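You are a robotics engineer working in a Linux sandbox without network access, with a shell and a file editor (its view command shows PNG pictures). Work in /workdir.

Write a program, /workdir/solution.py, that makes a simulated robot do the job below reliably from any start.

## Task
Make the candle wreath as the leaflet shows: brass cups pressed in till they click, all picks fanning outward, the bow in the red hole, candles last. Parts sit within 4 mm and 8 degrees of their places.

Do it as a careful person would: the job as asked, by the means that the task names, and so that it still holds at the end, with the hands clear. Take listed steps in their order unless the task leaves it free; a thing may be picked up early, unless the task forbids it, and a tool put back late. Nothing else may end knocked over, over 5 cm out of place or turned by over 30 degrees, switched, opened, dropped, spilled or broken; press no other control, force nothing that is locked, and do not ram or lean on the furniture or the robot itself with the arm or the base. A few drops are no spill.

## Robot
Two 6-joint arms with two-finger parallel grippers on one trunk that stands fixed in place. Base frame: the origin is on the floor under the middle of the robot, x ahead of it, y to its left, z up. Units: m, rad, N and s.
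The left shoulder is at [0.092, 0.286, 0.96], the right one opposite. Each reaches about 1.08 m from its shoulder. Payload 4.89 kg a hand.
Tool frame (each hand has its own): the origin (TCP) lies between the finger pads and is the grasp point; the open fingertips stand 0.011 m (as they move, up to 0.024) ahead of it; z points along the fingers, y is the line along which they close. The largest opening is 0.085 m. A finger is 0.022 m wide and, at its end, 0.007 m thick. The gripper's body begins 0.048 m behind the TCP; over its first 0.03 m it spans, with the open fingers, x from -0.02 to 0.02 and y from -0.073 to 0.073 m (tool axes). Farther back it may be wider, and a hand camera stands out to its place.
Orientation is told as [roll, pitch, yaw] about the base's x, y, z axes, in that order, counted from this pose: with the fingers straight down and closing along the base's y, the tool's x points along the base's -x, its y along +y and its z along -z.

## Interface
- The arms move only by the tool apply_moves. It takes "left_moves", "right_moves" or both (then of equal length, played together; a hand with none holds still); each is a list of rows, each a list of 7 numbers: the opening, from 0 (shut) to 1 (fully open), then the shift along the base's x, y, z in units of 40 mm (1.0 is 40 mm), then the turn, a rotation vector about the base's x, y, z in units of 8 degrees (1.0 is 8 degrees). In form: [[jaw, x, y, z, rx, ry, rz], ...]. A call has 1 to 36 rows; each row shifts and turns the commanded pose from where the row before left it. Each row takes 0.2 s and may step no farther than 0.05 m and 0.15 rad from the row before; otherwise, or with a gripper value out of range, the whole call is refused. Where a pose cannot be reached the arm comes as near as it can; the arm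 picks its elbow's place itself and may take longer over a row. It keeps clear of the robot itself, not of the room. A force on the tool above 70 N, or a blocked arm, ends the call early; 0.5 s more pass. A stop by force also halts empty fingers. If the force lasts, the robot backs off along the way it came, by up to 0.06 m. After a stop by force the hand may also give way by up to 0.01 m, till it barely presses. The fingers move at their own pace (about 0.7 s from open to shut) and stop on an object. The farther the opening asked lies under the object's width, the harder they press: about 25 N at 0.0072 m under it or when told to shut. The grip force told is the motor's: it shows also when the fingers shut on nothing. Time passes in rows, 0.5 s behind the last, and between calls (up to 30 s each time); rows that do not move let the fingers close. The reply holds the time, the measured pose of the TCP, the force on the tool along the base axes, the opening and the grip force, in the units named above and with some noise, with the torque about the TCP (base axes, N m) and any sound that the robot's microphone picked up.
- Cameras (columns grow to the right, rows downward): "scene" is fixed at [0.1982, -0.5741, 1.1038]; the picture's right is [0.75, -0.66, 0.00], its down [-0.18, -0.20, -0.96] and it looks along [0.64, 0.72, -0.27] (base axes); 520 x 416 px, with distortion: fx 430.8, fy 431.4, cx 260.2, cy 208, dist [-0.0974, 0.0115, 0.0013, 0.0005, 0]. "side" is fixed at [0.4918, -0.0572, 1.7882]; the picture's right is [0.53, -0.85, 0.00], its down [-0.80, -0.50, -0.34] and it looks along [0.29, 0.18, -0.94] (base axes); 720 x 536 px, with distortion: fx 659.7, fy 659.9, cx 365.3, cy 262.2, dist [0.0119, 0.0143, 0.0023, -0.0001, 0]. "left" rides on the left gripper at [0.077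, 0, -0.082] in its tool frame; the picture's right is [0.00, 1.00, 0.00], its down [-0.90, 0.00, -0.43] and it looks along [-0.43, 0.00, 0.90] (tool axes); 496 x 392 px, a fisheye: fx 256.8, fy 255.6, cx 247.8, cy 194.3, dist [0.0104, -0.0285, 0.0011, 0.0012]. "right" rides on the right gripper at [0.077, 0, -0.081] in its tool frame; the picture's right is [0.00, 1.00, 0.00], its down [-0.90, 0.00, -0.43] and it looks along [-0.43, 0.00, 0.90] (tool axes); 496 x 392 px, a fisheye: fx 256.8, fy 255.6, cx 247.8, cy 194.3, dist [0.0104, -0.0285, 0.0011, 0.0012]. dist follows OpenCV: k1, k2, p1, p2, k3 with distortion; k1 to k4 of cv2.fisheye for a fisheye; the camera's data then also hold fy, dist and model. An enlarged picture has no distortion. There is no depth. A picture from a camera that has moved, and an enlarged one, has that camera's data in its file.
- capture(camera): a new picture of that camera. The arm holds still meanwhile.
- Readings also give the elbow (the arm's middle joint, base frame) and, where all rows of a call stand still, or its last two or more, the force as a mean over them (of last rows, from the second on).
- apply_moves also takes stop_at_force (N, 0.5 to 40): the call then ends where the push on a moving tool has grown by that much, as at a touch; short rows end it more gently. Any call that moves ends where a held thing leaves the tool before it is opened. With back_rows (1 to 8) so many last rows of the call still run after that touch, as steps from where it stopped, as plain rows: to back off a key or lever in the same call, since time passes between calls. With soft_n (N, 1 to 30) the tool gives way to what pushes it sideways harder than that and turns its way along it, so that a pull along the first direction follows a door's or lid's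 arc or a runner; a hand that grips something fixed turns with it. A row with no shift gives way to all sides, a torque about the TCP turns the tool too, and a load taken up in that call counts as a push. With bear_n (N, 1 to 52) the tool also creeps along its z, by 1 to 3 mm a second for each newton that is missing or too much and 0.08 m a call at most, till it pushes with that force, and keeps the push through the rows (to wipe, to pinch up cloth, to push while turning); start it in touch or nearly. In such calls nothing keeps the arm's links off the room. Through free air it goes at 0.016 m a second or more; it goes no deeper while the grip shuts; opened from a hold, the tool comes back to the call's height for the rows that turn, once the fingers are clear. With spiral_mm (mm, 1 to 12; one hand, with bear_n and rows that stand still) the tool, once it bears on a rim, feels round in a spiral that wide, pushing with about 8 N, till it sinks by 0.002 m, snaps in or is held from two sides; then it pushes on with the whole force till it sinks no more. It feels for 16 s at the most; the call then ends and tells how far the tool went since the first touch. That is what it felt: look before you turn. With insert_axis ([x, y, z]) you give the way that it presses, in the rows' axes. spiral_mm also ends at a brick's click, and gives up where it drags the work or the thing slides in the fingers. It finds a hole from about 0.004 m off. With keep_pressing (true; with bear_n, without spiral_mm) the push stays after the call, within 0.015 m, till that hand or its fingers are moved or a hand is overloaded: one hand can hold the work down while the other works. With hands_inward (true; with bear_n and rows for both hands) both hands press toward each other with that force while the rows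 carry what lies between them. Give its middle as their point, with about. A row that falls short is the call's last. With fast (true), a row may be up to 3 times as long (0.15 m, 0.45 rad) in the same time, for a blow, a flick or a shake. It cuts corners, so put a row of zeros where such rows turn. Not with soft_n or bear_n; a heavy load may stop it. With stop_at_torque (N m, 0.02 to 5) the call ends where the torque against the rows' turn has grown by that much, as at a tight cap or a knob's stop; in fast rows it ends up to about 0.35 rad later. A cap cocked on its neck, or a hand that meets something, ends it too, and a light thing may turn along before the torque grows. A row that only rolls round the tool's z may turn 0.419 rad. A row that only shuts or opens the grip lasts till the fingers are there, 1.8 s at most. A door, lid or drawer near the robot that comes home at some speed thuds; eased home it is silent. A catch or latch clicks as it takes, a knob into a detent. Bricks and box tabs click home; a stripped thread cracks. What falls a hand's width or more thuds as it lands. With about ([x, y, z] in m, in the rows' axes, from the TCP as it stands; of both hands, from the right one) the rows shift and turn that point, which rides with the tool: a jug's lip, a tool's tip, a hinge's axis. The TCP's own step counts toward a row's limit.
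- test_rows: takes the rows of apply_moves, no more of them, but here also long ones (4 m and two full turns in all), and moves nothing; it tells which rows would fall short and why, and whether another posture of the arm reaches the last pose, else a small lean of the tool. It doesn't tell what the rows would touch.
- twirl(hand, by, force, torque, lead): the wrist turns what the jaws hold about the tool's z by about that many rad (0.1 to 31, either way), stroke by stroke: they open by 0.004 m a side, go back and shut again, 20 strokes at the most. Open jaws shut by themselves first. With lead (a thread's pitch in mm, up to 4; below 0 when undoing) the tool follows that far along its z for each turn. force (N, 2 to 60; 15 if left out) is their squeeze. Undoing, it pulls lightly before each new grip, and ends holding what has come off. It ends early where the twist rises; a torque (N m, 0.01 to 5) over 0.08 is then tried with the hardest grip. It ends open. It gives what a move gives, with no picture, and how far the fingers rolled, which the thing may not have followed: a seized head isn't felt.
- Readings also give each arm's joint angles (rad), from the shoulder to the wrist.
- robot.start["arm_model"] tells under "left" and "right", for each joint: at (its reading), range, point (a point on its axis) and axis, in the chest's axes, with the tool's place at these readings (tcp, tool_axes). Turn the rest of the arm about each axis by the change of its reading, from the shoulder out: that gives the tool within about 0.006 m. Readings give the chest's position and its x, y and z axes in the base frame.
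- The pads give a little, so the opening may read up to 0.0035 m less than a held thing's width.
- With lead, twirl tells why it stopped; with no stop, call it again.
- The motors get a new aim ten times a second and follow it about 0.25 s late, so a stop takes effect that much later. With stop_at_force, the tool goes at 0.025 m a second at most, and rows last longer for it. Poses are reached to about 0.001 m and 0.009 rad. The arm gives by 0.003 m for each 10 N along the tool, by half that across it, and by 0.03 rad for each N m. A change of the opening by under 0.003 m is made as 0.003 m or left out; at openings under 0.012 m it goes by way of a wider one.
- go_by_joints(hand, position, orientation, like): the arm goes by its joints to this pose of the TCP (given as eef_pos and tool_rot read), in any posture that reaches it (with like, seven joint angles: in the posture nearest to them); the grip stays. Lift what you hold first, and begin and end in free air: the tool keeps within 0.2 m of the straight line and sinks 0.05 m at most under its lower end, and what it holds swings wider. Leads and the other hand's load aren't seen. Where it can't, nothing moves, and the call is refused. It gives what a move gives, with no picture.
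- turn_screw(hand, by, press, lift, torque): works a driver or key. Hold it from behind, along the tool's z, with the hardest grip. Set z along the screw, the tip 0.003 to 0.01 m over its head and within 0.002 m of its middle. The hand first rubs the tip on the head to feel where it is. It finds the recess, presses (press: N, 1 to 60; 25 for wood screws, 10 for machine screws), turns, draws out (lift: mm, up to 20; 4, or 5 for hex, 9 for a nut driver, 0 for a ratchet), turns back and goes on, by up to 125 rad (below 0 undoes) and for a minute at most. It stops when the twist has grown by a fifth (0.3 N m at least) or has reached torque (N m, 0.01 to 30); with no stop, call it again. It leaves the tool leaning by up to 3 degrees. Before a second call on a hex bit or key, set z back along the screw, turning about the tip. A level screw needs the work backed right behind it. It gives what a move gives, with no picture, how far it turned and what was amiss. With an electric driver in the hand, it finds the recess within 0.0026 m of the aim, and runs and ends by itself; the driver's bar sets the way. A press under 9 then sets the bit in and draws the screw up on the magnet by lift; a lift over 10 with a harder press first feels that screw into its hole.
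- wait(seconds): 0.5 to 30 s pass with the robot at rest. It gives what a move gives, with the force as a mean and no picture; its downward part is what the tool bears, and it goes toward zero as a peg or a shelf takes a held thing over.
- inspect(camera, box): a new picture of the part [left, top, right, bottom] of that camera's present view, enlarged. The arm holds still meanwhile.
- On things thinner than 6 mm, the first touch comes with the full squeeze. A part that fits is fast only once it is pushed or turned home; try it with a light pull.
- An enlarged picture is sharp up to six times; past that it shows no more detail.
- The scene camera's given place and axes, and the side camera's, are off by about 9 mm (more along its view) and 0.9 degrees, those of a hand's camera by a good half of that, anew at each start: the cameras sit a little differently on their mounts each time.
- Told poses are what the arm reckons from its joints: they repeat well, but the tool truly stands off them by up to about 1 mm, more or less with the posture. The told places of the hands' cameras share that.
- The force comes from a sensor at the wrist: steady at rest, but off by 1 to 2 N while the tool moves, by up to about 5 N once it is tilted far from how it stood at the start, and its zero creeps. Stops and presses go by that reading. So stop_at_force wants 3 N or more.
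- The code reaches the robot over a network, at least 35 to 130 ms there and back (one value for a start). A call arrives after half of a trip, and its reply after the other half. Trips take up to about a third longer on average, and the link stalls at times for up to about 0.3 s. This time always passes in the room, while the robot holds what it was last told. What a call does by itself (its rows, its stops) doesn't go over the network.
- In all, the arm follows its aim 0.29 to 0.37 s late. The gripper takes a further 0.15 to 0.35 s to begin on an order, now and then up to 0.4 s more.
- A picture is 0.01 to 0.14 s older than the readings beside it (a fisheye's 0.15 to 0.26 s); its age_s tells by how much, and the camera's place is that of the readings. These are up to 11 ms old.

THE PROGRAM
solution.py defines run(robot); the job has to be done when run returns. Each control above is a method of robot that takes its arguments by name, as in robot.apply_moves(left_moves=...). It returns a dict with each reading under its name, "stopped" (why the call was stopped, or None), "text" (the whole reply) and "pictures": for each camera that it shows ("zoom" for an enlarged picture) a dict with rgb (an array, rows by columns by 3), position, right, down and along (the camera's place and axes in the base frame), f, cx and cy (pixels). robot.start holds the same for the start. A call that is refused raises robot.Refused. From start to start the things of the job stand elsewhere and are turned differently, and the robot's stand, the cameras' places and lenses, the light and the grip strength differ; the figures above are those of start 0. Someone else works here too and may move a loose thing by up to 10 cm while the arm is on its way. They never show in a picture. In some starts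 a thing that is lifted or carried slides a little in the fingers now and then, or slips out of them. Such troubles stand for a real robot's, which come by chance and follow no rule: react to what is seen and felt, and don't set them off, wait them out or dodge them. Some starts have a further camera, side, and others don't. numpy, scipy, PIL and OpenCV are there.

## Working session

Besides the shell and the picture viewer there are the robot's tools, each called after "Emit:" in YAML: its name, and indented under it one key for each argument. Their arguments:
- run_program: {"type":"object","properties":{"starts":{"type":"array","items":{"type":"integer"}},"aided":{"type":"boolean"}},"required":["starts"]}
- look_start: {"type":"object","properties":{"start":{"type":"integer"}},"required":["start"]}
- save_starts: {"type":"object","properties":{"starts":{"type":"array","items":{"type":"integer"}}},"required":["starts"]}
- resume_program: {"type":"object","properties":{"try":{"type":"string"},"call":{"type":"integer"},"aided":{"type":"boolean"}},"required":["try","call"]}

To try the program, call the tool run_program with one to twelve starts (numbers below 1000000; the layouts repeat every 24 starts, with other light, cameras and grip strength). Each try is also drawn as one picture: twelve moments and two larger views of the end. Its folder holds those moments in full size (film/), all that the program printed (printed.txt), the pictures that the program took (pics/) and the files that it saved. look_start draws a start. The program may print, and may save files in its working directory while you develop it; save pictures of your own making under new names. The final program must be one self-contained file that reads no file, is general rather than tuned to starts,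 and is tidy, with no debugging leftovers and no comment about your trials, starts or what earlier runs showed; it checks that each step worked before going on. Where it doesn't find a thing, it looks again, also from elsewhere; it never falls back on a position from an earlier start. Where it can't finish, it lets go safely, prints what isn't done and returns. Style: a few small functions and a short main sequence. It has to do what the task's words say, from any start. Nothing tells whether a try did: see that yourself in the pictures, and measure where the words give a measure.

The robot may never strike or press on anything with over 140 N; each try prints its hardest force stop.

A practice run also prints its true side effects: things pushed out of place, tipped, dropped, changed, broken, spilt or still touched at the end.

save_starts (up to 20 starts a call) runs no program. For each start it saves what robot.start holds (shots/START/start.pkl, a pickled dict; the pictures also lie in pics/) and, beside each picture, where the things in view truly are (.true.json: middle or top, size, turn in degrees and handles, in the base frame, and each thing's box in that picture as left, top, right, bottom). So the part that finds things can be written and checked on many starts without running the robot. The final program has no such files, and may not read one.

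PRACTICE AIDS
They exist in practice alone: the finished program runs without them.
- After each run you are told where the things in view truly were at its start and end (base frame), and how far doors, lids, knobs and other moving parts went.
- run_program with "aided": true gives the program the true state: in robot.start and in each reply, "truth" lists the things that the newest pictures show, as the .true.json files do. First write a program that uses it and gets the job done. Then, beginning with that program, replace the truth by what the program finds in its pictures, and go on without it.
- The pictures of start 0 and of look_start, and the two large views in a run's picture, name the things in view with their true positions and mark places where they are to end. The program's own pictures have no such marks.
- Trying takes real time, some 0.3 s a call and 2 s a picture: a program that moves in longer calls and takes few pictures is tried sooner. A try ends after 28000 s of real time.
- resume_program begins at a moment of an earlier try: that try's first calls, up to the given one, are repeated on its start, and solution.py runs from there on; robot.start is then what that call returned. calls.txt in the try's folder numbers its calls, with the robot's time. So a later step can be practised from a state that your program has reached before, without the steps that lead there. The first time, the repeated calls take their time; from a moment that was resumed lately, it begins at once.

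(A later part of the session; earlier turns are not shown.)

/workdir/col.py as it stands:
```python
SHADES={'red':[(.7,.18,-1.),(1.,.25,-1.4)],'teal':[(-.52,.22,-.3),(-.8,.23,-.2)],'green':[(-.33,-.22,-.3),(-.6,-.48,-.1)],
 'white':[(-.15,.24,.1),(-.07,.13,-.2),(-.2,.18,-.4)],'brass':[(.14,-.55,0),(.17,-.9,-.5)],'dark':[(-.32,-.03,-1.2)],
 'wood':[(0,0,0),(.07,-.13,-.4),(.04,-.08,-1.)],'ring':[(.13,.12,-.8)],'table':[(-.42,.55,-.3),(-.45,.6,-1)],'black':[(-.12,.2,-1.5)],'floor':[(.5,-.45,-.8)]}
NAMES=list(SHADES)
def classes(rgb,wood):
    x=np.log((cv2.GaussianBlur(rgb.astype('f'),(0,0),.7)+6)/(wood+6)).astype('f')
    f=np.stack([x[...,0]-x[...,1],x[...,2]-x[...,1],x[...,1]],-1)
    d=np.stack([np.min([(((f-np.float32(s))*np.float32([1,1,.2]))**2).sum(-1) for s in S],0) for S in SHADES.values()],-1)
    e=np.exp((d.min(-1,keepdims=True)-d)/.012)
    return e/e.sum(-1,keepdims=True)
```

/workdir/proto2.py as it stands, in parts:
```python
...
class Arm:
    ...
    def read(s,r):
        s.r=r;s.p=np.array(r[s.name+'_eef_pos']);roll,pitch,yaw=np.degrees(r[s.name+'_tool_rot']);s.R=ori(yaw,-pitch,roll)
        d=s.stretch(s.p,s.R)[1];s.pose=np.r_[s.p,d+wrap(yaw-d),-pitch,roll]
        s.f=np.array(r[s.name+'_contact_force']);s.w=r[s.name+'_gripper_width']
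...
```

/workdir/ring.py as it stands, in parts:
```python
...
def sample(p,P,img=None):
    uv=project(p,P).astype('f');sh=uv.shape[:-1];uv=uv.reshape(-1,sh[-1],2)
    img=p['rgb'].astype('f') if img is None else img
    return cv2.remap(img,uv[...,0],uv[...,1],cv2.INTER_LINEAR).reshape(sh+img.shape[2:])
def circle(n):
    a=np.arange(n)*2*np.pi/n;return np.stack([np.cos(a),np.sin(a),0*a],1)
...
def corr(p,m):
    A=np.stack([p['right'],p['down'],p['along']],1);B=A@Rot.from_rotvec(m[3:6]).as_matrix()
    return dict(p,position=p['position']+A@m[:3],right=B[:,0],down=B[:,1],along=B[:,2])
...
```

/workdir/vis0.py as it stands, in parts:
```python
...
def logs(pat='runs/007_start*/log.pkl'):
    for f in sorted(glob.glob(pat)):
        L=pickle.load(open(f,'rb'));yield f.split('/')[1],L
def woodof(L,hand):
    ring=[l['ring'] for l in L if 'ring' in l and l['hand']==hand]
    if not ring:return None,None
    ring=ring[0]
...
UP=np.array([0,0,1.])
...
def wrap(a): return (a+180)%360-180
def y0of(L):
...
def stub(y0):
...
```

```bash
cd /workdir; cat > det.py <<'EOF'
def disc(r,h,n=8,x=0):return [x,0,h]+r*circle(n)
def mirrored(*P):return np.array([(x,s*y,h) for x,y,h in P for s in(1,-1)])/1000
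PICK=dict(core=disc(.004,.031),body=mirrored((22,3,6),(32,8,6),(42,3,6),(42,10,6),(52,3,6),(52,14,6),(60,3,6)),
  gap=mirrored((-14,4,31),(-9,11,31),(0,14,31),(18,22,6),(35,27,6),(55,31,6),(82,10,6)),seat=-.006)
MODELS={k:dict(PICK,colour=c) for k,c in(('willow','teal'),('bud','white'),('fern','green'),('berry','red'))}
MODELS['bow']=dict(colour='red',seat=-.006,core=np.vstack([disc(.005,.038,4),disc(.004,.02,4)]),body=mirrored((30,8,14),(42,12,9),(52,15,6),(60,18,4),(18,14,38)),
  gap=mirrored((-18,5,38),(-16,12,20),(52,1,6),(62,3,4),(60,31,4),(78,20,4)))
MODELS['cup']=dict(colour='brass',seat=-.006,core=disc(.01,.02),body=disc(.013,.002),gap=disc(.027,.01,12))
MODELS['candle']=dict(colour='white',seat=-.023,core=np.vstack([disc(.006,.085,4),disc(.006,.07,4)]),body=disc(.006,.055),gap=np.vstack([disc(.02,.05),disc(.02,.07),[[0,0,.115]]*3]))
def share(pics,colour,P):
    got=seen=0
    for p in pics:
        got=got+sample(p,P,p[colour]);seen=seen+sample(p,P,p['clear'])
    return got.mean(-1)/(seen.mean(-1)+.1*len(pics)**.5)
def match(pics,kind,at,R):
    m=MODELS[kind];core,body,gap=(share(pics,m['colour'],at[:,None]+m[k]@R.transpose(0,2,1)) for k in('core','body','gap'))
    return np.sqrt(core*body)-gap
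def paint(p,wood):
    C=classes(p['rgb'],wood);p=dict(p)
    for i,n in enumerate(NAMES):p[n]=C[...,i].copy()
    p['clear']=1-p['black'];return p
def grid(*axes):return np.stack(np.meshgrid(*axes),-1).reshape(-1,len(axes))
def spins(yaws):return Rot.from_euler('z',np.reshape(yaws,(-1,1)),degrees=True).as_matrix()
def search(pics,kind,cells,yaws):
    cells=cells[share(pics,MODELS[kind]['colour'],cells[:,None]+MODELS[kind]['core'])>.45]
    if not len(cells):return []
    S=np.array([match(pics,kind,cells,R[None]) for R in spins(yaws)]);found=[]
    best=S.max(0)
    while best.max()>.3:
        i=best.argmax();best[np.linalg.norm(cells-cells[i],axis=1)<.02]=0
        G=grid(*[np.linspace(-.003,.003,7)]*2,[0],yaws[S[:,i].argmax()]+np.linspace(-8,8,5)*(len(yaws)>1))
        s=match(pics,kind,cells[i]+G[:,:3],spins(G[:,3]));w=np.exp((s-s.max())/.02);g=w@G/w.sum()
        found.append(dict(kind=kind,at=cells[i]+g[:3],yaw=g[3],score=s.max()))
    return found
def survey(pics,ring):
    cells=grid(np.arange(-.2,.17,.004),np.arange(-.46,.46,.004),[0]);cells=ring[:3]+cells[np.hypot(*cells.T[:2])>.13]
    found=[q for k,m in MODELS.items() for q in search(pics,k,cells+UP*m['seat'],[0] if k in('cup','candle') else np.arange(0,360,15))]
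    return sorted(found,key=lambda q:-q['score'])
EOF
cat > t15.py <<'EOF'
exec(open('vis0.py').read());exec(open('col.py').read());exec(open('det.py').read())
import sys
np.set_printoptions(precision=1,suppress=True,linewidth=200)
for n,L in logs(sys.argv[1]):
    W={h:woodof(L,h)[0] for h in('left','right')};S=stub(y0of(L));ring=woodof(L,'left')[1]
    if W['right'] is None:continue
    t=time.time()
    P=[paint(corr(l,l['m']),W[l['hand']]) for l in L if l['tag']=='survey']
    F=survey(P,ring);print(n,len(F),round(time.time()-t,1))
    for q in F:
        s=min(S,key=lambda s:np.linalg.norm(s['at']-q['at']));e=(q['at']-s['at'])*1e3
        ok=s['kind']==q['kind'] and np.linalg.norm(e)<12
        if len(sys.argv)>2 or not ok or np.hypot(*e[:2])>3.5 or q['score']<.55:print('  ','' if ok else 'FALSE',q['kind'],round(q['score'],2),e,round(wrap(q['yaw']-s['yaw']),1),s['kind'])
EOF
python3 t15.py 'runs/011_start7/log.pkl' all;python3 t15.py 'runs/0[01][17]_start*/log.pkl'
```

```text
011_start7 121 4.7
    fern 0.93 [-0.2 -2.1  1.7] -0.4 fern
    willow 0.92 [-0.1 -1.5  1.7] 0.2 willow
    willow 0.91 [-1.3  1.5  1.7] -0.4 willow
    willow 0.91 [-1.   0.4  1.7] -1.3 willow
    fern 0.91 [-0.6 -3.9  1.7] -0.1 fern
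    fern 0.9 [-1.   1.4  1.7] -0.7 fern
    berry 0.89 [-1.6  1.3  1.7] 0.4 berry
    bud 0.87 [ 1.3 -1.4  1.7] 1.1 bud
    berry 0.86 [-0.4 -2.   1.7] 1.9 berry
    berry 0.84 [-2.4  0.6  1.7] -0.6 berry
    bud 0.84 [ 0.6 -2.4  1.7] -0.2 bud
    bud 0.83 [-1.   2.3  1.7] 0.1 bud
    bow 0.82 [-0.9 -2.7  1.7] -1.7 bow
    cup 0.81 [-4.8 -2.3  1.7] 0.0 cup
    cup 0.78 [-4.3 -2.8  1.7] 0.0 cup
    cup 0.78 [-4.9 -2.4  1.7] 0.0 cup
   FALSE berry 0.73 [ 7.7 -4.2  1.7] -17.7 bow
   FALSE willow 0.69 [-17.2  13.2   1.7] -32.9 willow
   FALSE berry 0.65 [ -7.9 -48.5   1.7] 161.3 bow
   FALSE berry 0.63 [-31.6 -27.    1.7] 59.5 bow
   FALSE berry 0.62 [-32.8 -45.9   1.7] 120.4 bow
   FALSE berry 0.61 [ 35.4 -30.2   1.7] -73.4 bow
   FALSE bud 0.61 [ 13.7 -16.5   1.7] -23.9 bud
   FALSE willow 0.6 [-14.4 -16.5   1.7] 29.0 willow
   FALSE bow 0.59 [-28.6 -30.9   1.7] 91.1 bow
   FALSE fern 0.59 [ -0.5 -54.9   1.7] 177.1 fern
   FALSE bow 0.59 [-19.2   1.2   1.7] 46.6 bow
   FALSE willow 0.58 [-8.2 50.4  1.7] -163.2 willow
   FALSE bud 0.58 [ 18.7 -52.9   1.7] -151.5 bud
   FALSE fern 0.58 [ -2.5 -57.7   1.7] 179.6 willow
   FALSE berry 0.58 [-13.7   1.2   1.7] 16.3 bow
   FALSE fern 0.58 [-0.8 56.5  1.7] 177.9 fern
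   FALSE bud 0.57 [17.5 59.2  1.7] -150.6 bud
   FALSE fern 0.57 [15.9 57.4  1.7] 152.3 fern
   FALSE bud 0.57 [ -3.7 -19.3   1.7] 9.0 bud
   FALSE bud 0.56 [-8.  54.4  1.7] 165.2 bud
   FALSE fern 0.56 [-10.7 -17.5   1.7] 25.0 fern
   FALSE fern 0.56 [ 5.4 22.4  1.7] 13.4 fern
   FALSE bud 0.55 [  8.1 -54.2   1.7] 162.7 berry
   FALSE willow 0.55 [ 2.1 53.7  1.7] 174.6 willow
   FALSE bow 0.55 [-0.7  1.7  1.7] 30.8 berry
   FALSE bud 0.55 [-17.8 -58.4   1.7] -151.1 berry
   FALSE bow 0.55 [-11.7  24.5   1.7] -26.9 berry
   FALSE willow 0.54 [ -8.5 -50.7   1.7] 159.9 willow
   FALSE candle 0.54 [  2.7  -2.  -15.3] 90.0 bud
   FALSE willow 0.53 [10.9 17.1  1.7] 28.6 willow
   FALSE bud 0.53 [-63.3 -10.2   1.7] 28.6 willow
   FALSE bud 0.53 [ -7.6 -54.3   1.7] 165.3 bud
   FALSE bud 0.52 [-63.1 -53.5   1.7] 149.5 willow
   FALSE bud 0.52 [  9.1 -21.2   1.7] -16.1 bud
   FALSE fern 0.52 [ -8.2 -25.6   1.7] 18.0 fern
   FALSE fern 0.52 [  7.5 -21.4   1.7] -17.8 fern
   FALSE bud 0.52 [-63.7  18.1   1.7] 27.5 willow
   FALSE willow 0.51 [-5.7 19.6  1.7] -16.0 willow
    candle 0.51 [10.6  0.2  1.7] 0.0 candle
   FALSE berry 0.51 [-0.  22.5  1.7] 18.0 berry
   FALSE bud 0.51 [-63.9 -34.8   1.7] 151.3 willow
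   FALSE bud 0.51 [-63.6  37.9   1.7] 28.0 willow
   FALSE bud 0.51 [-63.2 126.4   1.7] 27.8 willow
   FALSE bow 0.51 [-15.   28.8   1.7] -30.9 berry
   FALSE bud 0.5 [-63.2  98.    1.7] 151.0 willow
   FALSE berry 0.5 [-24.4  58.    1.7] -134.7 berry
   FALSE bud 0.49 [-6.9 21.5  1.7] -12.3 bud
   FALSE bud 0.49 [-62.7  57.8   1.7] 30.2 willow
   FALSE bud 0.49 [-69.8  -2.2   1.7] 16.8 fern
   FALSE bud 0.49 [-63.   78.1   1.7] 151.1 willow
   FALSE bud 0.48 [-62.9  45.7   1.7] 28.3 fern
   FALSE berry 0.48 [-12.  -25.8   1.7] 30.0 berry
   FALSE bow 0.48 [-10.  -28.2   1.7] 30.2 berry
   FALSE berry 0.48 [-5.4 57.4  1.7] -174.1 berry
   FALSE fern 0.48 [-18.  -58.3   1.7] 149.5 fern
   FALSE berry 0.47 [-6.4 54.5  1.7] 164.5 willow
   FALSE bow 0.47 [-11.9 -32.2   1.7] 140.9 bow
   FALSE bud 0.46 [-62.9  -7.    1.7] -149.3 bud
   FALSE bow 0.46 [-3.  57.4  1.7] 179.9 willow
   FALSE bud 0.46 [-59.9  13.8   1.7] -57.2 bud
   FALSE berry 0.46 [-14.3  26.9   1.7] -32.2 berry
   FALSE bud 0.46 [-63.7  27.    1.7] 27.1 fern
   FALSE bow 0.46 [ -1.4 -49.8   1.7] -161.5 bow
   FALSE bow 0.46 [-3.  50.6  1.7] 169.8 berry
   FALSE bow 0.45 [-7.  53.6  1.7] 179.0 berry
   FALSE bud 0.45 [-1.5  3.9 18.7] -0.5 candle
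   FALSE candle 0.44 [ -3.2   7.8 -15.3] -90.0 bud
   FALSE candle 0.44 [-58.4  -5.8 -15.3] 90.0 bud
   FALSE candle 0.44 [  2.3  -6.  -15.3] 90.0 bud
   FALSE fern 0.44 [-16.  -44.    1.7] 147.2 fern
   FALSE bow 0.44 [-20.4 -57.4   1.7] 135.8 berry
   FALSE bud 0.43 [-62.7  38.2   1.7] -31.3 bud
   FALSE willow 0.43 [-22.9 -38.7   1.7] 122.7 willow
   FALSE willow 0.43 [-22.8  33.7   1.7] -121.5 willow
    candle 0.42 [-8.   2.9  1.7] 0.0 candle
   FALSE bow 0.41 [ 0.9 -0.5  1.7] 17.4 berry
   FALSE candle 0.41 [ 13.3 -50.3 -15.3] 90.0 bud
   FALSE candle 0.41 [ 10.5 -21.5 -15.3] 90.0 bud
   FALSE bow 0.41 [ 5.7 22.1  1.7] 46.5 berry
   FALSE bow 0.39 [-1.4 -4.6  1.7] -30.4 berry
   FALSE willow 0.39 [11.7 40.   1.7] 147.7 willow
   FALSE candle 0.39 [ -4.2 -53.2 -15.3] 90.0 bud
   FALSE fern 0.38 [-6.1 43.3  1.7] -175.7 fern
   FALSE candle 0.38 [  8.4 -27.  -15.3] 90.0 bud
   FALSE bud 0.38 [-19.3  42.8   1.7] -63.2 bud
   FALSE candle 0.38 [-12.4  49.1 -15.3] -90.0 bud
   FALSE bud 0.37 [ 18.3 -43.7   1.7] -147.7 bud
   FALSE bud 0.36 [ -6.4 -32.9   1.7] 41.9 bud
   FALSE fern 0.36 [  7.  -36.3   1.7] -32.6 fern
   FALSE candle 0.36 [-61.3 134.4 -15.3] -90.0 willow
   FALSE berry 0.36 [-8.8 46.5  1.7] -163.5 berry
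   FALSE candle 0.35 [-60.8  86.1 -15.3] -90.0 willow
   FALSE candle 0.35 [-61.6  10.3 -15.3] -90.0 willow
   FALSE bud 0.35 [27.5  5.2 18.7] -76.0 candle
   FALSE berry 0.35 [-10.1 -18.9   1.7] 15.4 bow
   FALSE bud 0.34 [ 6.7 24.7  1.7] 123.3 bow
   FALSE candle 0.34 [-62.3  29.4 -15.3] -90.0 willow
   FALSE candle 0.34 [-62.9 -50.  -15.3] -90.0 willow
   FALSE candle 0.33 [-61.8 110.2 -15.3] -90.0 willow
   FALSE candle 0.33 [-62.1  41.5 -15.3] -90.0 fern
   FALSE candle 0.33 [-63.  -30.1 -15.3] -90.0 willow
    candle 0.33 [11.8  0.4  1.7] 0.0 candle
   FALSE bud 0.32 [31.5 -0.2 18.7] 103.7 candle
   FALSE candle 0.31 [  3.6 -58.6 -15.3] -90.0 berry
   FALSE bud 0.3 [  27.6 -161.6    1.7] 74.2 cup
007_start0 86 4.9
    bow 0.93 [-3.3 -2.6  1.6] 3.7 bow
    fern 0.92 [ 0.1 -4.1  1.6] 0.4 fern
    berry 0.74 [-4.2  2.3  1.6] -1.4 berry
    cup 0.73 [-7.1 -0.7  1.6] 0.0 cup
    fern 0.73 [-3.   2.3  1.6] 1.1 fern
   FALSE berry 0.72 [9.4 1.5 1.6] -14.5 bow
    cup 0.7 [-7.4 -0.2  1.6] 0.0 cup
   FALSE berry 0.69 [ -4.4 -54.7   1.6] 166.5 bow
   FALSE berry 0.69 [-23.8 -29.1   1.6] 118.7 bow
   FALSE willow 0.68 [-18.4  14.6   1.6] -32.9 willow
   FALSE fern 0.65 [-6.  43.7  1.6] 168.8 fern
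    cup 0.63 [-5.1 -1.3  1.6] 0.0 cup
    willow 0.63 [-3.4  2.6  1.6] -1.6 willow
   FALSE bow 0.61 [15.2 -1.1  1.6] -15.1 bow
   FALSE willow 0.61 [ -5.2 -59.7   1.6] 165.8 willow
   FALSE berry 0.6 [-27.3 -49.9   1.6] 138.2 bow
   FALSE bud 0.6 [20.8 45.6  1.6] -145.6 bud
   FALSE bow 0.59 [-19.5 -22.5   1.6] 60.2 bow
   FALSE berry 0.58 [-13.3  -5.2   1.6] 27.5 bow
   FALSE bud 0.58 [ 17.6 -61.3   1.6] -152.8 bud
   FALSE fern 0.58 [  1.7 -61.9   1.6] -178.9 fern
   FALSE bud 0.57 [ -7.5 -65.7   1.6] 166.1 bud
   FALSE bud 0.56 [-7.5 47.2  1.6] 168.0 bud
   FALSE berry 0.56 [-5.1 45.5  1.6] 168.8 willow
   FALSE bow 0.56 [ 32.8 -25.8   1.6] -74.2 bow
   FALSE willow 0.55 [-9.6 51.4  1.6] -163.2 willow
   FALSE berry 0.55 [ 33.8 -26.3   1.6] -71.0 bow
   FALSE willow 0.55 [-10.9 -20.4   1.6] 29.4 willow
   FALSE bud 0.55 [ 13.1 -20.2   1.6] -25.8 bud
   FALSE fern 0.53 [10.1 52.5  1.6] -156.5 fern
   FALSE willow 0.52 [-20.  -49.8   1.6] 136.9 willow
   FALSE bow 0.51 [-13.2  22.3   1.6] -25.0 berry
   FALSE fern 0.51 [ -6.8 -26.    1.6] 18.3 fern
   FALSE bow 0.5 [-14.9  27.1   1.6] -27.5 berry
   FALSE fern 0.48 [-16.   57.3   1.6] 150.9 fern
   FALSE bow 0.48 [-2.6  2.   1.6] -31.2 berry
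   FALSE berry 0.48 [-2.1 23.8  1.6] 13.3 berry
   FALSE berry 0.47 [ -4.7 -37.1   1.6] 152.9 bow
   FALSE bow 0.47 [-3.1 55.4  1.6] 177.3 willow
   FALSE bow 0.47 [  2.4 -50.3   1.6] -159.4 bow
   FALSE fern 0.47 [-15.  -54.9   1.6] 152.5 fern
   FALSE bow 0.46 [-22.5 -50.5   1.6] 177.1 bow
   FALSE berry 0.46 [-9.1 27.5  1.6] -1.1 berry
   FALSE bud 0.45 [ 21.9 -42.7   1.6] -139.3 bud
   FALSE bow 0.45 [-8.  55.3  1.6] 178.9 berry
   FALSE bud 0.45 [  6.5 -53.9   1.6] 161.7 berry
   FALSE candle 0.42 [ 15.4 -39.6 -15.4] 90.0 bud
   FALSE bud 0.42 [ 11.7 -29.6   1.6] -30.6 bud
   FALSE bud 0.42 [-5.3 21.8  1.6] -1.3 bud
   FALSE willow 0.42 [-23.6  34.8   1.6] -121.0 willow
   FALSE bow 0.41 [ -9.3 -37.3   1.6] 31.5 berry
   FALSE berry 0.41 [-17.4 -56.8   1.6] 145.3 berry
   FALSE willow 0.4 [ 8.8 26.4  1.6] 29.0 willow
   FALSE bud 0.4 [-18.7 -57.3   1.6] -161.7 berry
   FALSE berry 0.4 [-12.1 -57.6   1.6] -166.5 willow
   FALSE candle 0.4 [  1.8 -56.4 -15.4] 90.0 bud
   FALSE bud 0.39 [-5.2  4.3 18.6] 15.4 candle
   FALSE candle 0.39 [  4.   -5.  -15.4] 90.0 bud
   FALSE fern 0.39 [  7.7 -40.3   1.6] -43.3 fern
   FALSE bow 0.38 [-6.2 50.1  1.6] -153.9 berry
   FALSE berry 0.38 [-11.6 -36.8   1.6] 43.5 berry
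    candle 0.38 [1.7 1.  1.6] 0.0 candle
   FALSE fern 0.38 [-2.7 20.9  1.6] 1.1 fern
   FALSE bud 0.37 [ 20.2 -48.3   1.6] -72.2 bud
   FALSE bow 0.37 [  3.  -30.7   1.6] 179.2 bow
   FALSE bud 0.37 [42.5 25.4 18.6] 122.0 candle
   FALSE bud 0.36 [-72.8  -4.9   1.6] -166.1 bud
   FALSE bud 0.36 [ -6.1 -45.8   1.6] 174.8 bud
   FALSE berry 0.36 [-10.4  47.5   1.6] -163.3 berry
   FALSE bud 0.36 [-60.6  26.4   1.6] -31.2 bud
   FALSE bud 0.34 [-10.5 -53.8   1.6] 93.4 bud
   FALSE candle 0.34 [ 17.3  51.5 -15.4] 90.0 bud
   FALSE bud 0.33 [26.8 14.3 18.6] -75.6 candle
   FALSE bud 0.33 [ 9.4 16.2 18.6] -14.2 candle
   FALSE fern 0.33 [-11.6 -39.3   1.6] 30.7 fern
   FALSE bud 0.32 [-60.2 -28.7   1.6] -148.8 bud
   FALSE bud 0.32 [-59.2   7.3   1.6] -46.1 bud
   FALSE bud 0.31 [  26.4 -160.8    1.6] 74.6 cup
007_start10 139 4.3
    bow 0.84 [-3.7 -5.7  1.9] 1.0 bow
   FALSE berry 0.73 [10.7 -6.9  1.9] -26.6 bow
   FALSE berry 0.7 [ -7.8 -51.7   1.9] 154.3 bow
   FALSE willow 0.67 [-15.6  13.8   1.9] -33.1 willow
   FALSE berry 0.67 [-31.3 -27.9   1.9] 57.5 bow
   FALSE berry 0.65 [ 35.5 -32.7   1.9] -74.0 bow
   FALSE berry 0.64 [-32.4 -47.6   1.9] 122.3 bow
   FALSE willow 0.63 [-15.4 -15.5   1.9] 28.9 willow
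   FALSE berry 0.62 [-12.   -2.3   1.9] 14.4 bow
   FALSE fern 0.6 [ -0.4 -54.7   1.9] 179.7 fern
   FALSE bow 0.6 [-30.4 -30.8   1.9] 89.5 bow
   FALSE willow 0.58 [-6.2 52.2  1.9] -164.7 willow
   FALSE bud 0.57 [  9.6 -53.8   1.9] 164.1 berry
   FALSE willow 0.57 [ -8.7 -54.4   1.9] 161.5 willow
   FALSE bud 0.57 [ 17.3 -53.3   1.9] -149.6 bud
   FALSE fern 0.57 [ 7.5 23.9  1.9] 15.1 fern
   FALSE fern 0.56 [ -1.4 -57.3   1.9] -179.4 willow
   FALSE bow 0.56 [-14.3 -38.5   1.9] 146.4 bow
   FALSE bud 0.56 [ 13.3 -20.2   1.9] -26.1 bud
   FALSE bud 0.56 [-16.  -58.1   1.9] -151.3 berry
   FALSE bud 0.56 [-10.1  54.7   1.9] 164.2 bud
   FALSE willow 0.55 [ 6.2 53.4  1.9] 168.0 willow
   FALSE bow 0.55 [13.4 -7.3  1.9] -46.4 bow
   FALSE bud 0.55 [15.7 59.1  1.9] -151.4 bud
   FALSE bow 0.55 [0.6 1.9 1.9] 30.0 berry
   FALSE fern 0.54 [17.5 58.   1.9] 151.5 fern
   FALSE fern 0.54 [-6.6 54.   1.9] 166.9 fern
   FALSE willow 0.53 [12.2 17.4  1.9] 27.8 willow
   FALSE bow 0.53 [-22.   -0.1   1.9] 54.8 bow
   FALSE berry 0.52 [ 2.6 23.7  1.9] 19.5 berry
   FALSE bud 0.52 [-61.3 -25.3   1.9] 28.3 willow
   FALSE fern 0.52 [  5.6 -22.1   1.9] -17.6 fern
   FALSE candle 0.52 [  1.3  -1.5 -15.1] 90.0 bud
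   FALSE fern 0.52 [-13.4 -18.    1.9] 26.6 fern
   FALSE bud 0.52 [-60.9  -5.9   1.9] 30.0 willow
   FALSE bud 0.52 [-61.3 -45.7   1.9] 149.6 willow
   FALSE willow 0.51 [-23.4 -43.8   1.9] 126.0 willow
   FALSE bud 0.51 [  7.3 -20.3   1.9] -14.7 bud
   FALSE bud 0.51 [ -6.8 -19.6   1.9] 11.0 bud
   FALSE fern 0.51 [ -8.3 -24.5   1.9] 16.9 fern
   FALSE bud 0.51 [-61.3  22.1   1.9] 28.6 willow
    candle 0.51 [-2.6  1.3  1.9] 0.0 candle
   FALSE berry 0.51 [-6.4 53.6  1.9] 165.1 willow
   FALSE bow 0.51 [ 37.  -32.3   1.9] -107.8 bow
   FALSE bow 0.5 [-14.   29.2   1.9] -31.9 berry
   FALSE bow 0.5 [-1.  23.2  1.9] 13.7 berry
   FALSE bud 0.5 [-61.1  46.    1.9] 29.3 willow
   FALSE bud 0.49 [-61.2  50.1   1.9] 28.2 fern
   FALSE bow 0.49 [ -8.9 -28.2   1.9] 29.1 berry
   FALSE bud 0.49 [-12.3 -53.9   1.9] 152.9 bud
   FALSE fern 0.49 [-17.4 -46.9   1.9] 150.1 fern
   FALSE bud 0.49 [-59.6 138.5   1.9] 28.2 willow
   FALSE bow 0.49 [-4.8 55.4  1.9] 176.6 willow
   FALSE berry 0.49 [-22.5  58.8   1.9] -135.7 berry
   FALSE bud 0.49 [-61.4 106.2   1.9] 152.0 willow
   FALSE bud 0.49 [-59.1  66.    1.9] 29.7 willow
   FALSE bud 0.48 [-61.1  86.3   1.9] 150.8 willow
   FALSE bud 0.48 [-0.5  0.6 18.9] -0.0 candle
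   FALSE willow 0.48 [-4.  19.9  1.9] -15.9 willow
   FALSE berry 0.47 [-11.3 -26.6   1.9] 29.5 berry
   FALSE bud 0.47 [ 0.5 24.9  1.9] 1.0 bud
   FALSE berry 0.47 [-11.4  26.6   1.9] -29.6 berry
   FALSE candle 0.47 [13.8 -2.3  1.9] 0.0 candle
   FALSE bow 0.47 [  0.1 -53.4   1.9] -161.2 bow
   FALSE bow 0.47 [-20.4  57.7   1.9] -135.5 berry
   FALSE bow 0.46 [-9.4 46.3  1.9] -145.5 berry
   FALSE candle 0.46 [-64.2  -4.9 -15.1] 90.0 bud
   FALSE bud 0.46 [-63.3  25.5   1.9] -47.9 bud
   FALSE bow 0.46 [-3.5 53.4  1.9] 176.5 berry
   FALSE bow 0.46 [-20.3 -54.1   1.9] 110.9 berry
   FALSE willow 0.45 [-17.9  38.7   1.9] -136.5 willow
   FALSE candle 0.44 [  1.2  -4.7 -15.1] 90.0 bud
   FALSE bow 0.44 [ 1.8 -1.2  1.9] -32.8 berry
   FALSE bud 0.44 [-61.8   6.1   1.9] -72.9 bud
   FALSE candle 0.43 [ -1.4   8.2 -15.1] -90.0 bud
   FALSE fern 0.43 [-17.4 -51.4   1.9] 151.0 fern
   FALSE bow 0.43 [-29.7 -50.6   1.9] 103.9 bow
   FALSE bud 0.43 [-63.7  45.1   1.9] -28.3 bud
   FALSE berry 0.42 [-7.1 50.1  1.9] -166.9 berry
   FALSE fern 0.42 [  8.1 -55.1   1.9] -168.0 fern
   FALSE bud 0.42 [-68.1   1.2   1.9] 18.1 fern
   FALSE bud 0.41 [-62.7 -11.8   1.9] -148.7 bud
   FALSE bud 0.4 [ 19.1 -43.6   1.9] -69.7 bud
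   FALSE candle 0.4 [  9.7 -21.1 -15.1] 90.0 bud
   FALSE candle 0.39 [-10.2  49.8 -15.1] -90.0 bud
   FALSE candle 0.39 [ -6.1 -32.8 -15.1] 90.0 bud
   FALSE candle 0.38 [ -4.9 -50.8 -15.1] 90.0 bud
   FALSE bud 0.38 [-60.7  26.6   1.9] 30.1 fern
   FALSE candle 0.38 [14.3  0.5  1.9] 0.0 candle
   FALSE bud 0.38 [-16.7  42.5   1.9] -61.9 bud
   FALSE cup 0.37 [-14.6 -12.    1.9] 0.0 cup
   FALSE bow 0.37 [-0.9  1.2  1.9] 29.2 berry
   FALSE willow 0.37 [ -2.1 -24.7   1.9] -0.7 willow
   FALSE bud 0.37 [28.3  4.5 18.9] -76.7 candle
   FALSE candle 0.37 [  6.8 -25.4 -15.1] 90.0 bud
   FALSE bud 0.37 [  28.7 -148.5    1.9] -18.2 cup
   FALSE willow 0.37 [16.1 39.5  1.9] 137.1 willow
   FALSE candle 0.36 [-58.1  98.  -15.1] -90.0 willow
   FALSE fern 0.36 [-4.7 43.2  1.9] -175.7 fern
   FALSE candle 0.36 [-64.5   9.8 -15.1] -90.0 fern
   FALSE bud 0.36 [  31.4 -106.2    1.9] -56.3 cup
   FALSE bow 0.35 [  3.3 -45.    1.9] -72.8 berry
   FALSE candle 0.35 [-58.2 126.1 -15.1] -90.0 willow
   FALSE candle 0.35 [-58.5 -42.2 -15.1] -90.0 willow
   FALSE candle 0.35 [ 13.6 -50.1 -15.1] 90.0 bud
   FALSE berry 0.35 [-7.  46.6  1.9] -164.9 berry
   FALSE candle 0.34 [-58.3  14.3 -15.1] -90.0 willow
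   FALSE bud 0.34 [-16.4   0.5  18.9] 3.0 candle
   FALSE candle 0.34 [ -4.   31.6 -15.1] -90.0 bud
< truncated lines 312-350 >
...rn
   FALSE fern 0.56 [ -2.5 -56.6   1.6] -179.3 willow
   FALSE willow 0.56 [ -9.3 -52.2   1.6] 160.1 willow
   FALSE bud 0.56 [-10.9  55.4   1.6] 163.4 bud
   FALSE willow 0.55 [ 4.  54.5  1.6] 168.9 willow
   FALSE fern 0.55 [16.4 59.2  1.6] 151.5 fern
   FALSE fern 0.55 [-15.5  58.6   1.6] 152.3 fern
   FALSE bud 0.54 [-63.  -24.5   1.6] 29.1 willow
   FALSE bow 0.54 [-0.8  3.3  1.6] 30.4 berry
   FALSE bud 0.54 [-10.7 -55.    1.6] 165.0 bud
   FALSE bud 0.54 [ 16.5 -60.2   1.6] -149.7 bud
   FALSE willow 0.54 [ 9.3 18.3  1.6] 26.1 willow
   FALSE bud 0.54 [ -7.5 -18.4   1.6] 13.0 bud
   FALSE fern 0.53 [-14.2 -19.2   1.6] 27.7 fern
   FALSE candle 0.53 [  0.2  -1.2 -15.4] 90.0 bud
    candle 0.53 [10.   0.7  1.6] 0.0 candle
   FALSE fern 0.53 [  5.1 -22.8   1.6] -16.0 fern
   FALSE berry 0.52 [-6.6 23.5  1.6] -17.7 berry
   FALSE fern 0.52 [ 2.1 52.7  1.6] -167.8 fern
   FALSE bud 0.52 [-62.6  -0.5   1.6] 30.3 willow
   FALSE bud 0.51 [-63.2  23.4   1.6] 29.3 willow
   FALSE willow 0.5 [-24.1 -42.2   1.6] 125.2 willow
   FALSE bud 0.5 [-63.8 -44.3   1.6] 27.3 willow
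   FALSE bud 0.5 [-62.7  50.9   1.6] 28.3 fern
   FALSE bud 0.5 [-6.2 23.1  1.6] -12.4 bud
   FALSE fern 0.5 [  3.8 -24.6   1.6] -14.9 fern
   FALSE bud 0.5 [  6.5 -19.5   1.6] -15.0 bud
   FALSE bud 0.49 [-62.8  43.6   1.6] 30.8 willow
   FALSE berry 0.49 [-7.4 55.4  1.6] 164.1 willow
   FALSE bud 0.49 [-63.  127.6   1.6] 152.6 willow
   FALSE berry 0.49 [-23.9 -59.7   1.6] -135.9 willow
   FALSE berry 0.48 [-5.1 58.8  1.6] -174.5 berry
   FALSE bud 0.48 [-63.2  79.7   1.6] 150.5 willow
   FALSE bud 0.48 [-63.6 107.7   1.6] 152.1 willow
   FALSE bow 0.48 [ 38.3 -30.1   1.6] -106.6 bow
   FALSE bud 0.48 [-66.1  -7.5   1.6] -153.3 bud
    candle 0.48 [-6.6  3.3  1.6] 0.0 candle
   FALSE bow 0.48 [-21.6  59.4   1.6] -134.4 berry
   FALSE fern 0.47 [-18.1 -45.9   1.6] 148.5 fern
   FALSE bow 0.47 [-14.6  30.6   1.6] -30.5 berry
   FALSE bud 0.47 [-1.4  4.6 18.6] -0.2 candle
   FALSE bow 0.47 [-13.  -27.3   1.6] 32.9 berry
   FALSE bow 0.47 [-21.3 -56.3   1.6] 135.5 berry
   FALSE fern 0.47 [-13.9 -26.7   1.6] 25.5 fern
   FALSE berry 0.46 [-13.  -25.6   1.6] 30.5 berry
   FALSE bow 0.46 [-10.4  47.8   1.6] -145.8 berry
   FALSE berry 0.46 [-14.7  28.6   1.6] -33.3 berry
   FALSE candle 0.45 [-66.3  -4.9 -15.4] 90.0 bud
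   FALSE bow 0.44 [1.1 0.  1.6] -32.8 berry
   FALSE bow 0.44 [ -1.9 -55.5   1.6] -175.6 berry
   FALSE bud 0.43 [-64.6  23.6   1.6] -49.1 bud
   FALSE willow 0.43 [-8.9 21.9  1.6] -24.9 willow
   FALSE bow 0.43 [-3.9 52.5  1.6] 176.1 berry
   FALSE bud 0.43 [-61.4  31.9   1.6] 32.0 fern
   FALSE candle 0.43 [ -0.   -4.9 -15.4] 90.0 bud
   FALSE candle 0.43 [ -2.6  10.  -15.4] -90.0 bud
   FALSE bud 0.42 [-60.7  -1.6   1.6] 32.9 fern
   FALSE fern 0.42 [  1.9 -49.5   1.6] -178.1 fern
   FALSE bud 0.42 [-68.9  43.3   1.6] -19.7 bud
   FALSE bow 0.42 [ 5.5 23.7  1.6] 46.3 berry
   FALSE willow 0.41 [-22.6  35.5   1.6] -120.8 willow
   FALSE bud 0.41 [ 17.8 -42.3   1.6] -65.0 bud
   FALSE candle 0.39 [ -5.9 -52.  -15.4] 90.0 bud
   FALSE candle 0.39 [ -3.9  39.6 -15.4] -90.0 bud
   FALSE candle 0.38 [  9.2 -23.  -15.4] 90.0 bud
   FALSE bud 0.38 [-17.9  43.9   1.6] -62.3 bud
   FALSE bow 0.38 [-2.8  7.   1.6] -14.1 berry
   FALSE berry 0.37 [ -9.8 -18.5   1.6] 13.7 bow
    candle 0.37 [10.  -0.5  1.6] 0.0 candle
   FALSE candle 0.37 [ 12.9 -51.8 -15.4] 90.0 bud
   FALSE candle 0.36 [  4.9 -25.1 -15.4] 90.0 bud
   FALSE bud 0.36 [ -8.9 -31.3   1.6] 42.7 bud
   FALSE candle 0.36 [ -6.  -34.4 -15.4] 90.0 bud
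   FALSE bud 0.35 [  7.5 -12.5  18.6] 18.7 candle
   FALSE fern 0.35 [-5.6 44.6  1.6] -175.9 fern
   FALSE bud 0.35 [31.4  5.7 18.6] -78.8 candle
   FALSE bud 0.35 [36.3  1.3 18.6] 102.6 candle
   FALSE candle 0.35 [-14.3  54.9 -15.4] -90.0 bud
   FALSE candle 0.34 [-64.9  47.9 -15.4] 90.0 bud
   FALSE candle 0.34 [-62.2  15.4 -15.4] -90.0 willow
   FALSE candle 0.34 [-61.3 139.7 -15.4] -90.0 willow
   FALSE candle 0.34 [-61.7 104.1 -15.4] -90.0 willow
   FALSE candle 0.34 [  4.3  58.9 -15.4] -90.0 bud
   FALSE candle 0.33 [-61.6 -16.2 -15.4] -90.0 willow
   FALSE candle 0.33 [-61.8  51.2 -15.4] -90.0 fern
   FALSE candle 0.33 [-63.  -36.2 -15.4] -90.0 willow
   FALSE bud 0.32 [  27.9 -163.4    1.6] 74.5 cup
   FALSE bud 0.31 [27.1 87.4 18.6] -45.7 candle
   FALSE candle 0.31 [ 13.2 -47.1 -15.4] 90.0 bud
   FALSE candle 0.31 [-66.6   7.6 -15.4] -90.0 fern
011_start2 117 4.1
    bow 0.85 [-2.8 -4.9  1.3] 0.3 bow
    berry 0.85 [-4.2 -0.2  1.3] -1.3 berry
    cup 0.78 [-6.9 -3.5  1.3] 0.0 cup
    cup 0.77 [-4.7 -3.   1.3] 0.0 cup
   FALSE berry 0.76 [ 9.1 -5.   1.3] -16.1 bow
   FALSE berry 0.69 [-30.3 -26.9   1.3] 58.0 bow
   FALSE berry 0.69 [ -7.8 -51.2   1.3] 153.9 bow
   FALSE willow 0.68 [-18.9  12.8   1.3] -33.4 willow
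    cup 0.67 [-6.3 -3.7  1.3] 0.0 cup
   FALSE willow 0.63 [-13.9 -16.3   1.3] 28.5 willow
   FALSE bud 0.63 [ 10.6 -16.1   1.3] -19.6 bud
   FALSE fern 0.63 [  0.5 -55.6   1.3] 178.8 fern
   FALSE berry 0.62 [ 37.  -31.8   1.3] -72.4 bow
   FALSE berry 0.61 [-10.1  -2.8   1.3] 13.6 bow
   FALSE bow 0.6 [-23.6 -28.    1.3] 62.7 bow
   FALSE fern 0.59 [ -4.3 -58.3   1.3] 179.9 willow
   FALSE willow 0.58 [ -7.7 -54.7   1.3] 161.1 willow
   FALSE bud 0.57 [ 18.6 -54.3   1.3] -150.2 bud
   FALSE bud 0.57 [  6.1 -54.9   1.3] 163.7 berry
   FALSE berry 0.57 [-31.8 -47.    1.3] 120.8 bow
   FALSE willow 0.57 [-9.2 50.9  1.3] -165.2 willow
   FALSE bud 0.57 [-8.8 54.1  1.3] 164.3 bud
   FALSE fern 0.56 [14.2 54.4  1.3] 153.2 fern
   FALSE bud 0.56 [16.6 58.   1.3] -151.5 bud
   FALSE fern 0.56 [-1.  54.3  1.3] 178.3 fern
   FALSE bud 0.56 [-19.7 -59.1   1.3] -150.7 berry
   FALSE fern 0.56 [-12.2 -18.2   1.3] 27.1 fern
   FALSE fern 0.56 [ 3.2 21.5  1.3] 12.3 fern
   FALSE bud 0.55 [ -8.6 -55.1   1.3] 165.3 bud
   FALSE bud 0.55 [-65.5  56.1   1.3] 26.8 fern
   FALSE willow 0.55 [ 2.5 52.3  1.3] 168.6 willow
   FALSE bud 0.54 [-65.7 -26.4   1.3] 28.9 willow
   FALSE candle 0.53 [  1.9  -2.2 -15.7] 90.0 bud
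   FALSE bow 0.53 [-13.6  23.8   1.3] -27.5 berry
   FALSE bud 0.53 [ -5.5 -20.7   1.3] 12.2 bud
   FALSE bow 0.53 [-2.5  0.9  1.3] 30.3 berry
   FALSE bud 0.53 [-65.8   5.1   1.3] 28.5 willow
   FALSE fern 0.52 [  6.3 -22.1   1.3] -16.5 fern
   FALSE bud 0.52 [  7.9 -21.4   1.3] -13.8 bud
   FALSE berry 0.52 [-1.7 22.1  1.3] 17.0 berry
   FALSE fern 0.51 [  5.1 -25.1   1.3] -14.6 fern
   FALSE willow 0.51 [-23.  -44.1   1.3] 125.5 willow
   FALSE fern 0.51 [-16.3 -47.9   1.3] 150.6 fern
   FALSE willow 0.51 [ 9.5 17.   1.3] 28.9 willow
   FALSE willow 0.51 [-7.2 18.9  1.3] -16.1 willow
   FALSE bud 0.5 [-9.2 21.   1.3] -13.1 bud
   FALSE bud 0.5 [-65.6  37.4   1.3] 151.6 willow
   FALSE bow 0.5 [-16.7  28.    1.3] -31.1 berry
   FALSE bow 0.5 [-23.3  55.9   1.3] -136.1 berry
   FALSE bud 0.49 [-65.5  89.3   1.3] 151.5 willow
   FALSE bud 0.49 [-66.   57.1   1.3] 152.0 willow
   FALSE fern 0.49 [-16.8 -56.    1.3] 150.4 fern
   FALSE bow 0.49 [-4.  55.9  1.3] 177.3 willow
   FALSE berry 0.48 [-5.9 53.3  1.3] 165.4 willow
   FALSE berry 0.48 [-11.4 -26.6   1.3] 28.8 berry
   FALSE bud 0.48 [-64.6 117.3   1.3] 151.1 willow
   FALSE berry 0.47 [-6.5 57.1  1.3] -174.4 berry
   FALSE bow 0.47 [-14.2  47.1   1.3] -144.7 berry
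   FALSE berry 0.47 [-16.3  26.    1.3] -33.1 berry
   FALSE candle 0.47 [ -4.8   5.8 -15.7] -90.0 bud
   FALSE bud 0.47 [-65.  137.    1.3] 153.1 willow
   FALSE fern 0.46 [-11.9 -26.6   1.3] 25.9 fern
   FALSE bow 0.46 [-11.7 -28.    1.3] 30.8 berry
   FALSE bow 0.46 [-6.4 50.6  1.3] 176.4 berry
    candle 0.45 [0.7 2.8 1.3] 0.0 candle
   FALSE bud 0.45 [-62.3  -9.7   1.3] -89.6 bud
   FALSE bow 0.45 [ -1.8 -47.    1.3] 168.8 bow
   FALSE berry 0.45 [-12.8 -58.6   1.3] -165.0 willow
   FALSE bud 0.44 [ 0.5  3.7 18.3] -1.1 candle
   FALSE bow 0.44 [ 28.5 -28.8   1.3] -76.0 bow
   FALSE candle 0.43 [19.1 -0.9  1.3] 0.0 candle
   FALSE candle 0.43 [-66.8 -10.7 -15.7] 90.0 bud
   FALSE candle 0.43 [ 10.4 -22.1 -15.7] 90.0 bud
   FALSE willow 0.42 [-21.1  37.8   1.3] -135.4 willow
   FALSE bow 0.42 [-0.7 -1.1  1.3] 17.1 berry
   FALSE bud 0.42 [-64.9  -7.6   1.3] 30.4 fern
   FALSE candle 0.42 [  1.6  -6.1 -15.7] 90.0 bud
   FALSE candle 0.42 [-14.5  48.1 -15.7] -90.0 bud
   FALSE bud 0.41 [ 20.3 -44.2   1.3] -69.5 bud
   FALSE bow 0.41 [-20.2 -52.3   1.3] 108.2 berry
   FALSE bud 0.41 [-21.2  42.4   1.3] -63.5 bud
   FALSE bud 0.4 [-71.3  37.5   1.3] 18.2 fern
   FALSE bow 0.4 [ 6.  46.1  1.3] 155.4 berry
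   FALSE candle 0.4 [ -3.4 -51.1 -15.7] 90.0 bud
   FALSE bow 0.4 [ 4.  20.9  1.3] 46.1 berry
   FALSE fern 0.39 [-8.  42.3  1.3] -176.1 fern
   FALSE candle 0.39 [ -4.4 -33.3 -15.7] 90.0 bud
   FALSE bud 0.39 [-63.9  38.3   1.3] -29.7 bud
   FALSE candle 0.38 [-64.3  -6.8 -15.7] -90.0 willow
   FALSE bud 0.38 [ -9.1 -48.9   1.3] 167.2 bud
   FALSE candle 0.38 [ 14.6 -53.5 -15.7] 90.0 bud
   FALSE bud 0.38 [-64.5  13.3   1.3] 30.0 fern
   FALSE fern 0.38 [  6.8 -48.    1.3] -169.1 fern
   FALSE cup 0.38 [-18.7 -12.3   1.3] 0.0 cup
   FALSE bud 0.38 [-60.5   8.8   1.3] -74.5 bud
   FALSE bow 0.38 [-22.6 -48.3   1.3] 117.8 bow
   FALSE candle 0.37 [  7.5 -27.5 -15.7] 90.0 bud
   FALSE bow 0.37 [ -3.5 -29.4   1.3] -162.9 bow
   FALSE bow 0.37 [  1.1 -40.4   1.3] -62.2 berry
   FALSE candle 0.37 [-64.9  53.2 -15.7] -90.0 fern
   FALSE candle 0.35 [ -9.6  31.2 -15.7] -90.0 bud
   FALSE candle 0.35 [-64.6  12.7 -15.7] -90.0 willow
   FALSE candle 0.34 [-65.2 -30.4 -15.7] -90.0 willow
   FALSE bud 0.33 [25.7  4.6 18.3] -74.7 candle
   FALSE bud 0.33 [  29.7 -106.7    1.3] -57.4 cup
   FALSE candle 0.33 [  1.8 -59.4 -15.7] -90.0 berry
011_start7 121 4.3
    fern 0.91 [-0.6 -3.9  1.7] -0.1 fern
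    cup 0.81 [-4.8 -2.3  1.7] 0.0 cup
    cup 0.78 [-4.3 -2.8  1.7] 0.0 cup
    cup 0.78 [-4.9 -2.4  1.7] 0.0 cup
   FALSE berry 0.73 [ 7.7 -4.2  1.7] -17.7 bow
   FALSE willow 0.69 [-17.2  13.2   1.7] -32.9 willow
   FALSE berry 0.65 [ -7.9 -48.5   1.7] 161.3 bow
   FALSE berry 0.63 [-31.6 -27.    1.7] 59.5 bow
   FALSE berry 0.62 [-32.8 -45.9   1.7] 120.4 bow
   FALSE berry 0.61 [ 35.4 -30.2   1.7] -73.4 bow
   FALSE bud 0.61 [ 13.7 -16.5   1.7] -23.9 bud
   FALSE willow 0.6 [-14.4 -16.5   1.7] 29.0 willow
   FALSE bow 0.59 [-28.6 -30.9   1.7] 91.1 bow
   FALSE fern 0.59 [ -0.5 -54.9   1.7] 177.1 fern
   FALSE bow 0.59 [-19.2   1.2   1.7] 46.6 bow
   FALSE willow 0.58 [-8.2 50.4  1.7] -163.2 willow
   FALSE bud 0.58 [ 18.7 -52.9   1.7] -151.5 bud
   FALSE fern 0.58 [ -2.5 -57.7   1.7] 179.6 willow
   FALSE berry 0.58 [-13.7   1.2   1.7] 16.3 bow
   FALSE fern 0.58 [-0.8 56.5  1.7] 177.9 fern
   FALSE bud 0.57 [17.5 59.2  1.7] -150.6 bud
   FALSE fern 0.57 [15.9 57.4  1.7] 152.3 fern
   FALSE bud 0.57 [ -3.7 -19.3   1.7] 9.0 bud
   FALSE bud 0.56 [-8.  54.4  1.7] 165.2 bud
   FALSE fern 0.56 [-10.7 -17.5   1.7] 25.0 fern
   FALSE fern 0.56 [ 5.4 22.4  1.7] 13.4 fern
   FALSE bud 0.55 [  8.1 -54.2   1.7] 162.7 berry
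   FALSE willow 0.55 [ 2.1 53.7  1.7] 174.6 willow
   FALSE bow 0.55 [-0.7  1.7  1.7] 30.8 berry
   FALSE bud 0.55 [-17.8 -58.4   1.7] -151.1 berry
   FALSE bow 0.55 [-11.7  24.5   1.7] -26.9 berry
   FALSE willow 0.54 [ -8.5 -50.7   1.7] 159.9 willow
   FALSE candle 0.54 [  2.7  -2.  -15.3] 90.0 bud
   FALSE willow 0.53 [10.9 17.1  1.7] 28.6 willow
   FALSE bud 0.53 [-63.3 -10.2   1.7] 28.6 willow
   FALSE bud 0.53 [ -7.6 -54.3   1.7] 165.3 bud
   FALSE bud 0.52 [-63.1 -53.5   1.7] 149.5 willow
   FALSE bud 0.52 [  9.1 -21.2   1.7] -16.1 bud
   FALSE fern 0.52 [ -8.2 -25.6   1.7] 18.0 fern
   FALSE fern 0.52 [  7.5 -21.4   1.7] -17.8 fern
   FALSE bud 0.52 [-63.7  18.1   1.7] 27.5 willow
   FALSE willow 0.51 [-5.7 19.6  1.7] -16.0 willow
    candle 0.51 [10.6  0.2  1.7] 0.0 candle
   FALSE berry 0.51 [-0.  22.5  1.7] 18.0 berry
   FALSE bud 0.51 [-63.9 -34.8   1.7] 151.3 willow
   FALSE bud 0.51 [-63.6  37.9   1.7] 28.0 willow
   FALSE bud 0.51 [-63.2 126.4   1.7] 27.8 willow
   FALSE bow 0.51 [-15.   28.8   1.7] -30.9 berry
   FALSE bud 0.5 [-63.2  98.    1.7] 151.0 willow
   FALSE berry 0.5 [-24.4  58.    1.7] -134.7 berry
   FALSE bud 0.49 [-6.9 21.5  1.7] -12.3 bud
   FALSE bud 0.49 [-62.7  57.8   1.7] 30.2 willow
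   FALSE bud 0.49 [-69.8  -2.2   1.7] 16.8 fern
   FALSE bud 0.49 [-63.   78.1   1.7] 151.1 willow
   FALSE bud 0.48 [-62.9  45.7   1.7] 28.3 fern
   FALSE berry 0.48 [-12.  -25.8   1.7] 30.0 berry
   FALSE bow 0.48 [-10.  -28.2   1.7] 30.2 berry
   FALSE berry 0.48 [-5.4 57.4  1.7] -174.1 berry
   FALSE fern 0.48 [-18.  -58.3   1.7] 149.5 fern
   FALSE berry 0.47 [-6.4 54.5  1.7] 164.5 willow
   FALSE bow 0.47 [-11.9 -32.2   1.7] 140.9 bow
   FALSE bud 0.46 [-62.9  -7.    1.7] -149.3 bud
   FALSE bow 0.46 [-3.  57.4  1.7] 179.9 willow
   FALSE bud 0.46 [-59.9  13.8   1.7] -57.2 bud
   FALSE berry 0.46 [-14.3  26.9   1.7] -32.2 berry
   FALSE bud 0.46 [-63.7  27.    1.7] 27.1 fern
   FALSE bow 0.46 [ -1.4 -49.8   1.7] -161.5 bow
   FALSE bow 0.46 [-3.  50.6  1.7] 169.8 berry
   FALSE bow 0.45 [-7.  53.6  1.7] 179.0 berry
   FALSE bud 0.45 [-1.5  3.9 18.7] -0.5 candle
   FALSE candle 0.44 [ -3.2   7.8 -15.3] -90.0 bud
   FALSE candle 0.44 [-58.4  -5.8 -15.3] 90.0 bud
   FALSE candle 0.44 [  2.3  -6.  -15.3] 90.0 bud
   FALSE fern 0.44 [-16.  -44.    1.7] 147.2 fern
   FALSE bow 0.44 [-20.4 -57.4   1.7] 135.8 berry
   FALSE bud 0.43 [-62.7  38.2   1.7] -31.3 bud
   FALSE willow 0.43 [-22.9 -38.7   1.7] 122.7 willow
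   FALSE willow 0.43 [-22.8  33.7   1.7] -121.5 willow
    candle 0.42 [-8.   2.9  1.7] 0.0 candle
   FALSE bow 0.41 [ 0.9 -0.5  1.7] 17.4 berry
   FALSE candle 0.41 [ 13.3 -50.3 -15.3] 90.0 bud
   FALSE candle 0.41 [ 10.5 -21.5 -15.3] 90.0 bud
   FALSE bow 0.41 [ 5.7 22.1  1.7] 46.5 berry
   FALSE bow 0.39 [-1.4 -4.6  1.7] -30.4 berry
   FALSE willow 0.39 [11.7 40.   1.7] 147.7 willow
   FALSE candle 0.39 [ -4.2 -53.2 -15.3] 90.0 bud
   FALSE fern 0.38 [-6.1 43.3  1.7] -175.7 fern
   FALSE candle 0.38 [  8.4 -27.  -15.3] 90.0 bud
   FALSE bud 0.38 [-19.3  42.8   1.7] -63.2 bud
   FALSE candle 0.38 [-12.4  49.1 -15.3] -90.0 bud
   FALSE bud 0.37 [ 18.3 -43.7   1.7] -147.7 bud
   FALSE bud 0.36 [ -6.4 -32.9   1.7] 41.9 bud
   FALSE fern 0.36 [  7.  -36.3   1.7] -32.6 fern
   FALSE candle 0.36 [-61.3 134.4 -15.3] -90.0 willow
   FALSE berry 0.36 [-8.8 46.5  1.7] -163.5 berry
   FALSE candle 0.35 [-60.8  86.1 -15.3] -90.0 willow
   FALSE candle 0.35 [-61.6  10.3 -15.3] -90.0 willow
   FALSE bud 0.35 [27.5  5.2 18.7] -76.0 candle
   FALSE berry 0.35 [-10.1 -18.9   1.7] 15.4 bow
   FALSE bud 0.34 [ 6.7 24.7  1.7] 123.3 bow
   FALSE candle 0.34 [-62.3  29.4 -15.3] -90.0 willow
   FALSE candle 0.34 [-62.9 -50.  -15.3] -90.0 willow
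   FALSE candle 0.33 [-61.8 110.2 -15.3] -90.0 willow
   FALSE candle 0.33 [-62.1  41.5 -15.3] -90.0 fern
   FALSE candle 0.33 [-63.  -30.1 -15.3] -90.0 willow
    candle 0.33 [11.8  0.4  1.7] 0.0 candle
   FALSE bud 0.32 [31.5 -0.2 18.7] 103.7 candle
   FALSE candle 0.31 [  3.6 -58.6 -15.3] -90.0 berry
   FALSE bud 0.3 [  27.6 -161.6    1.7] 74.2 cup
```

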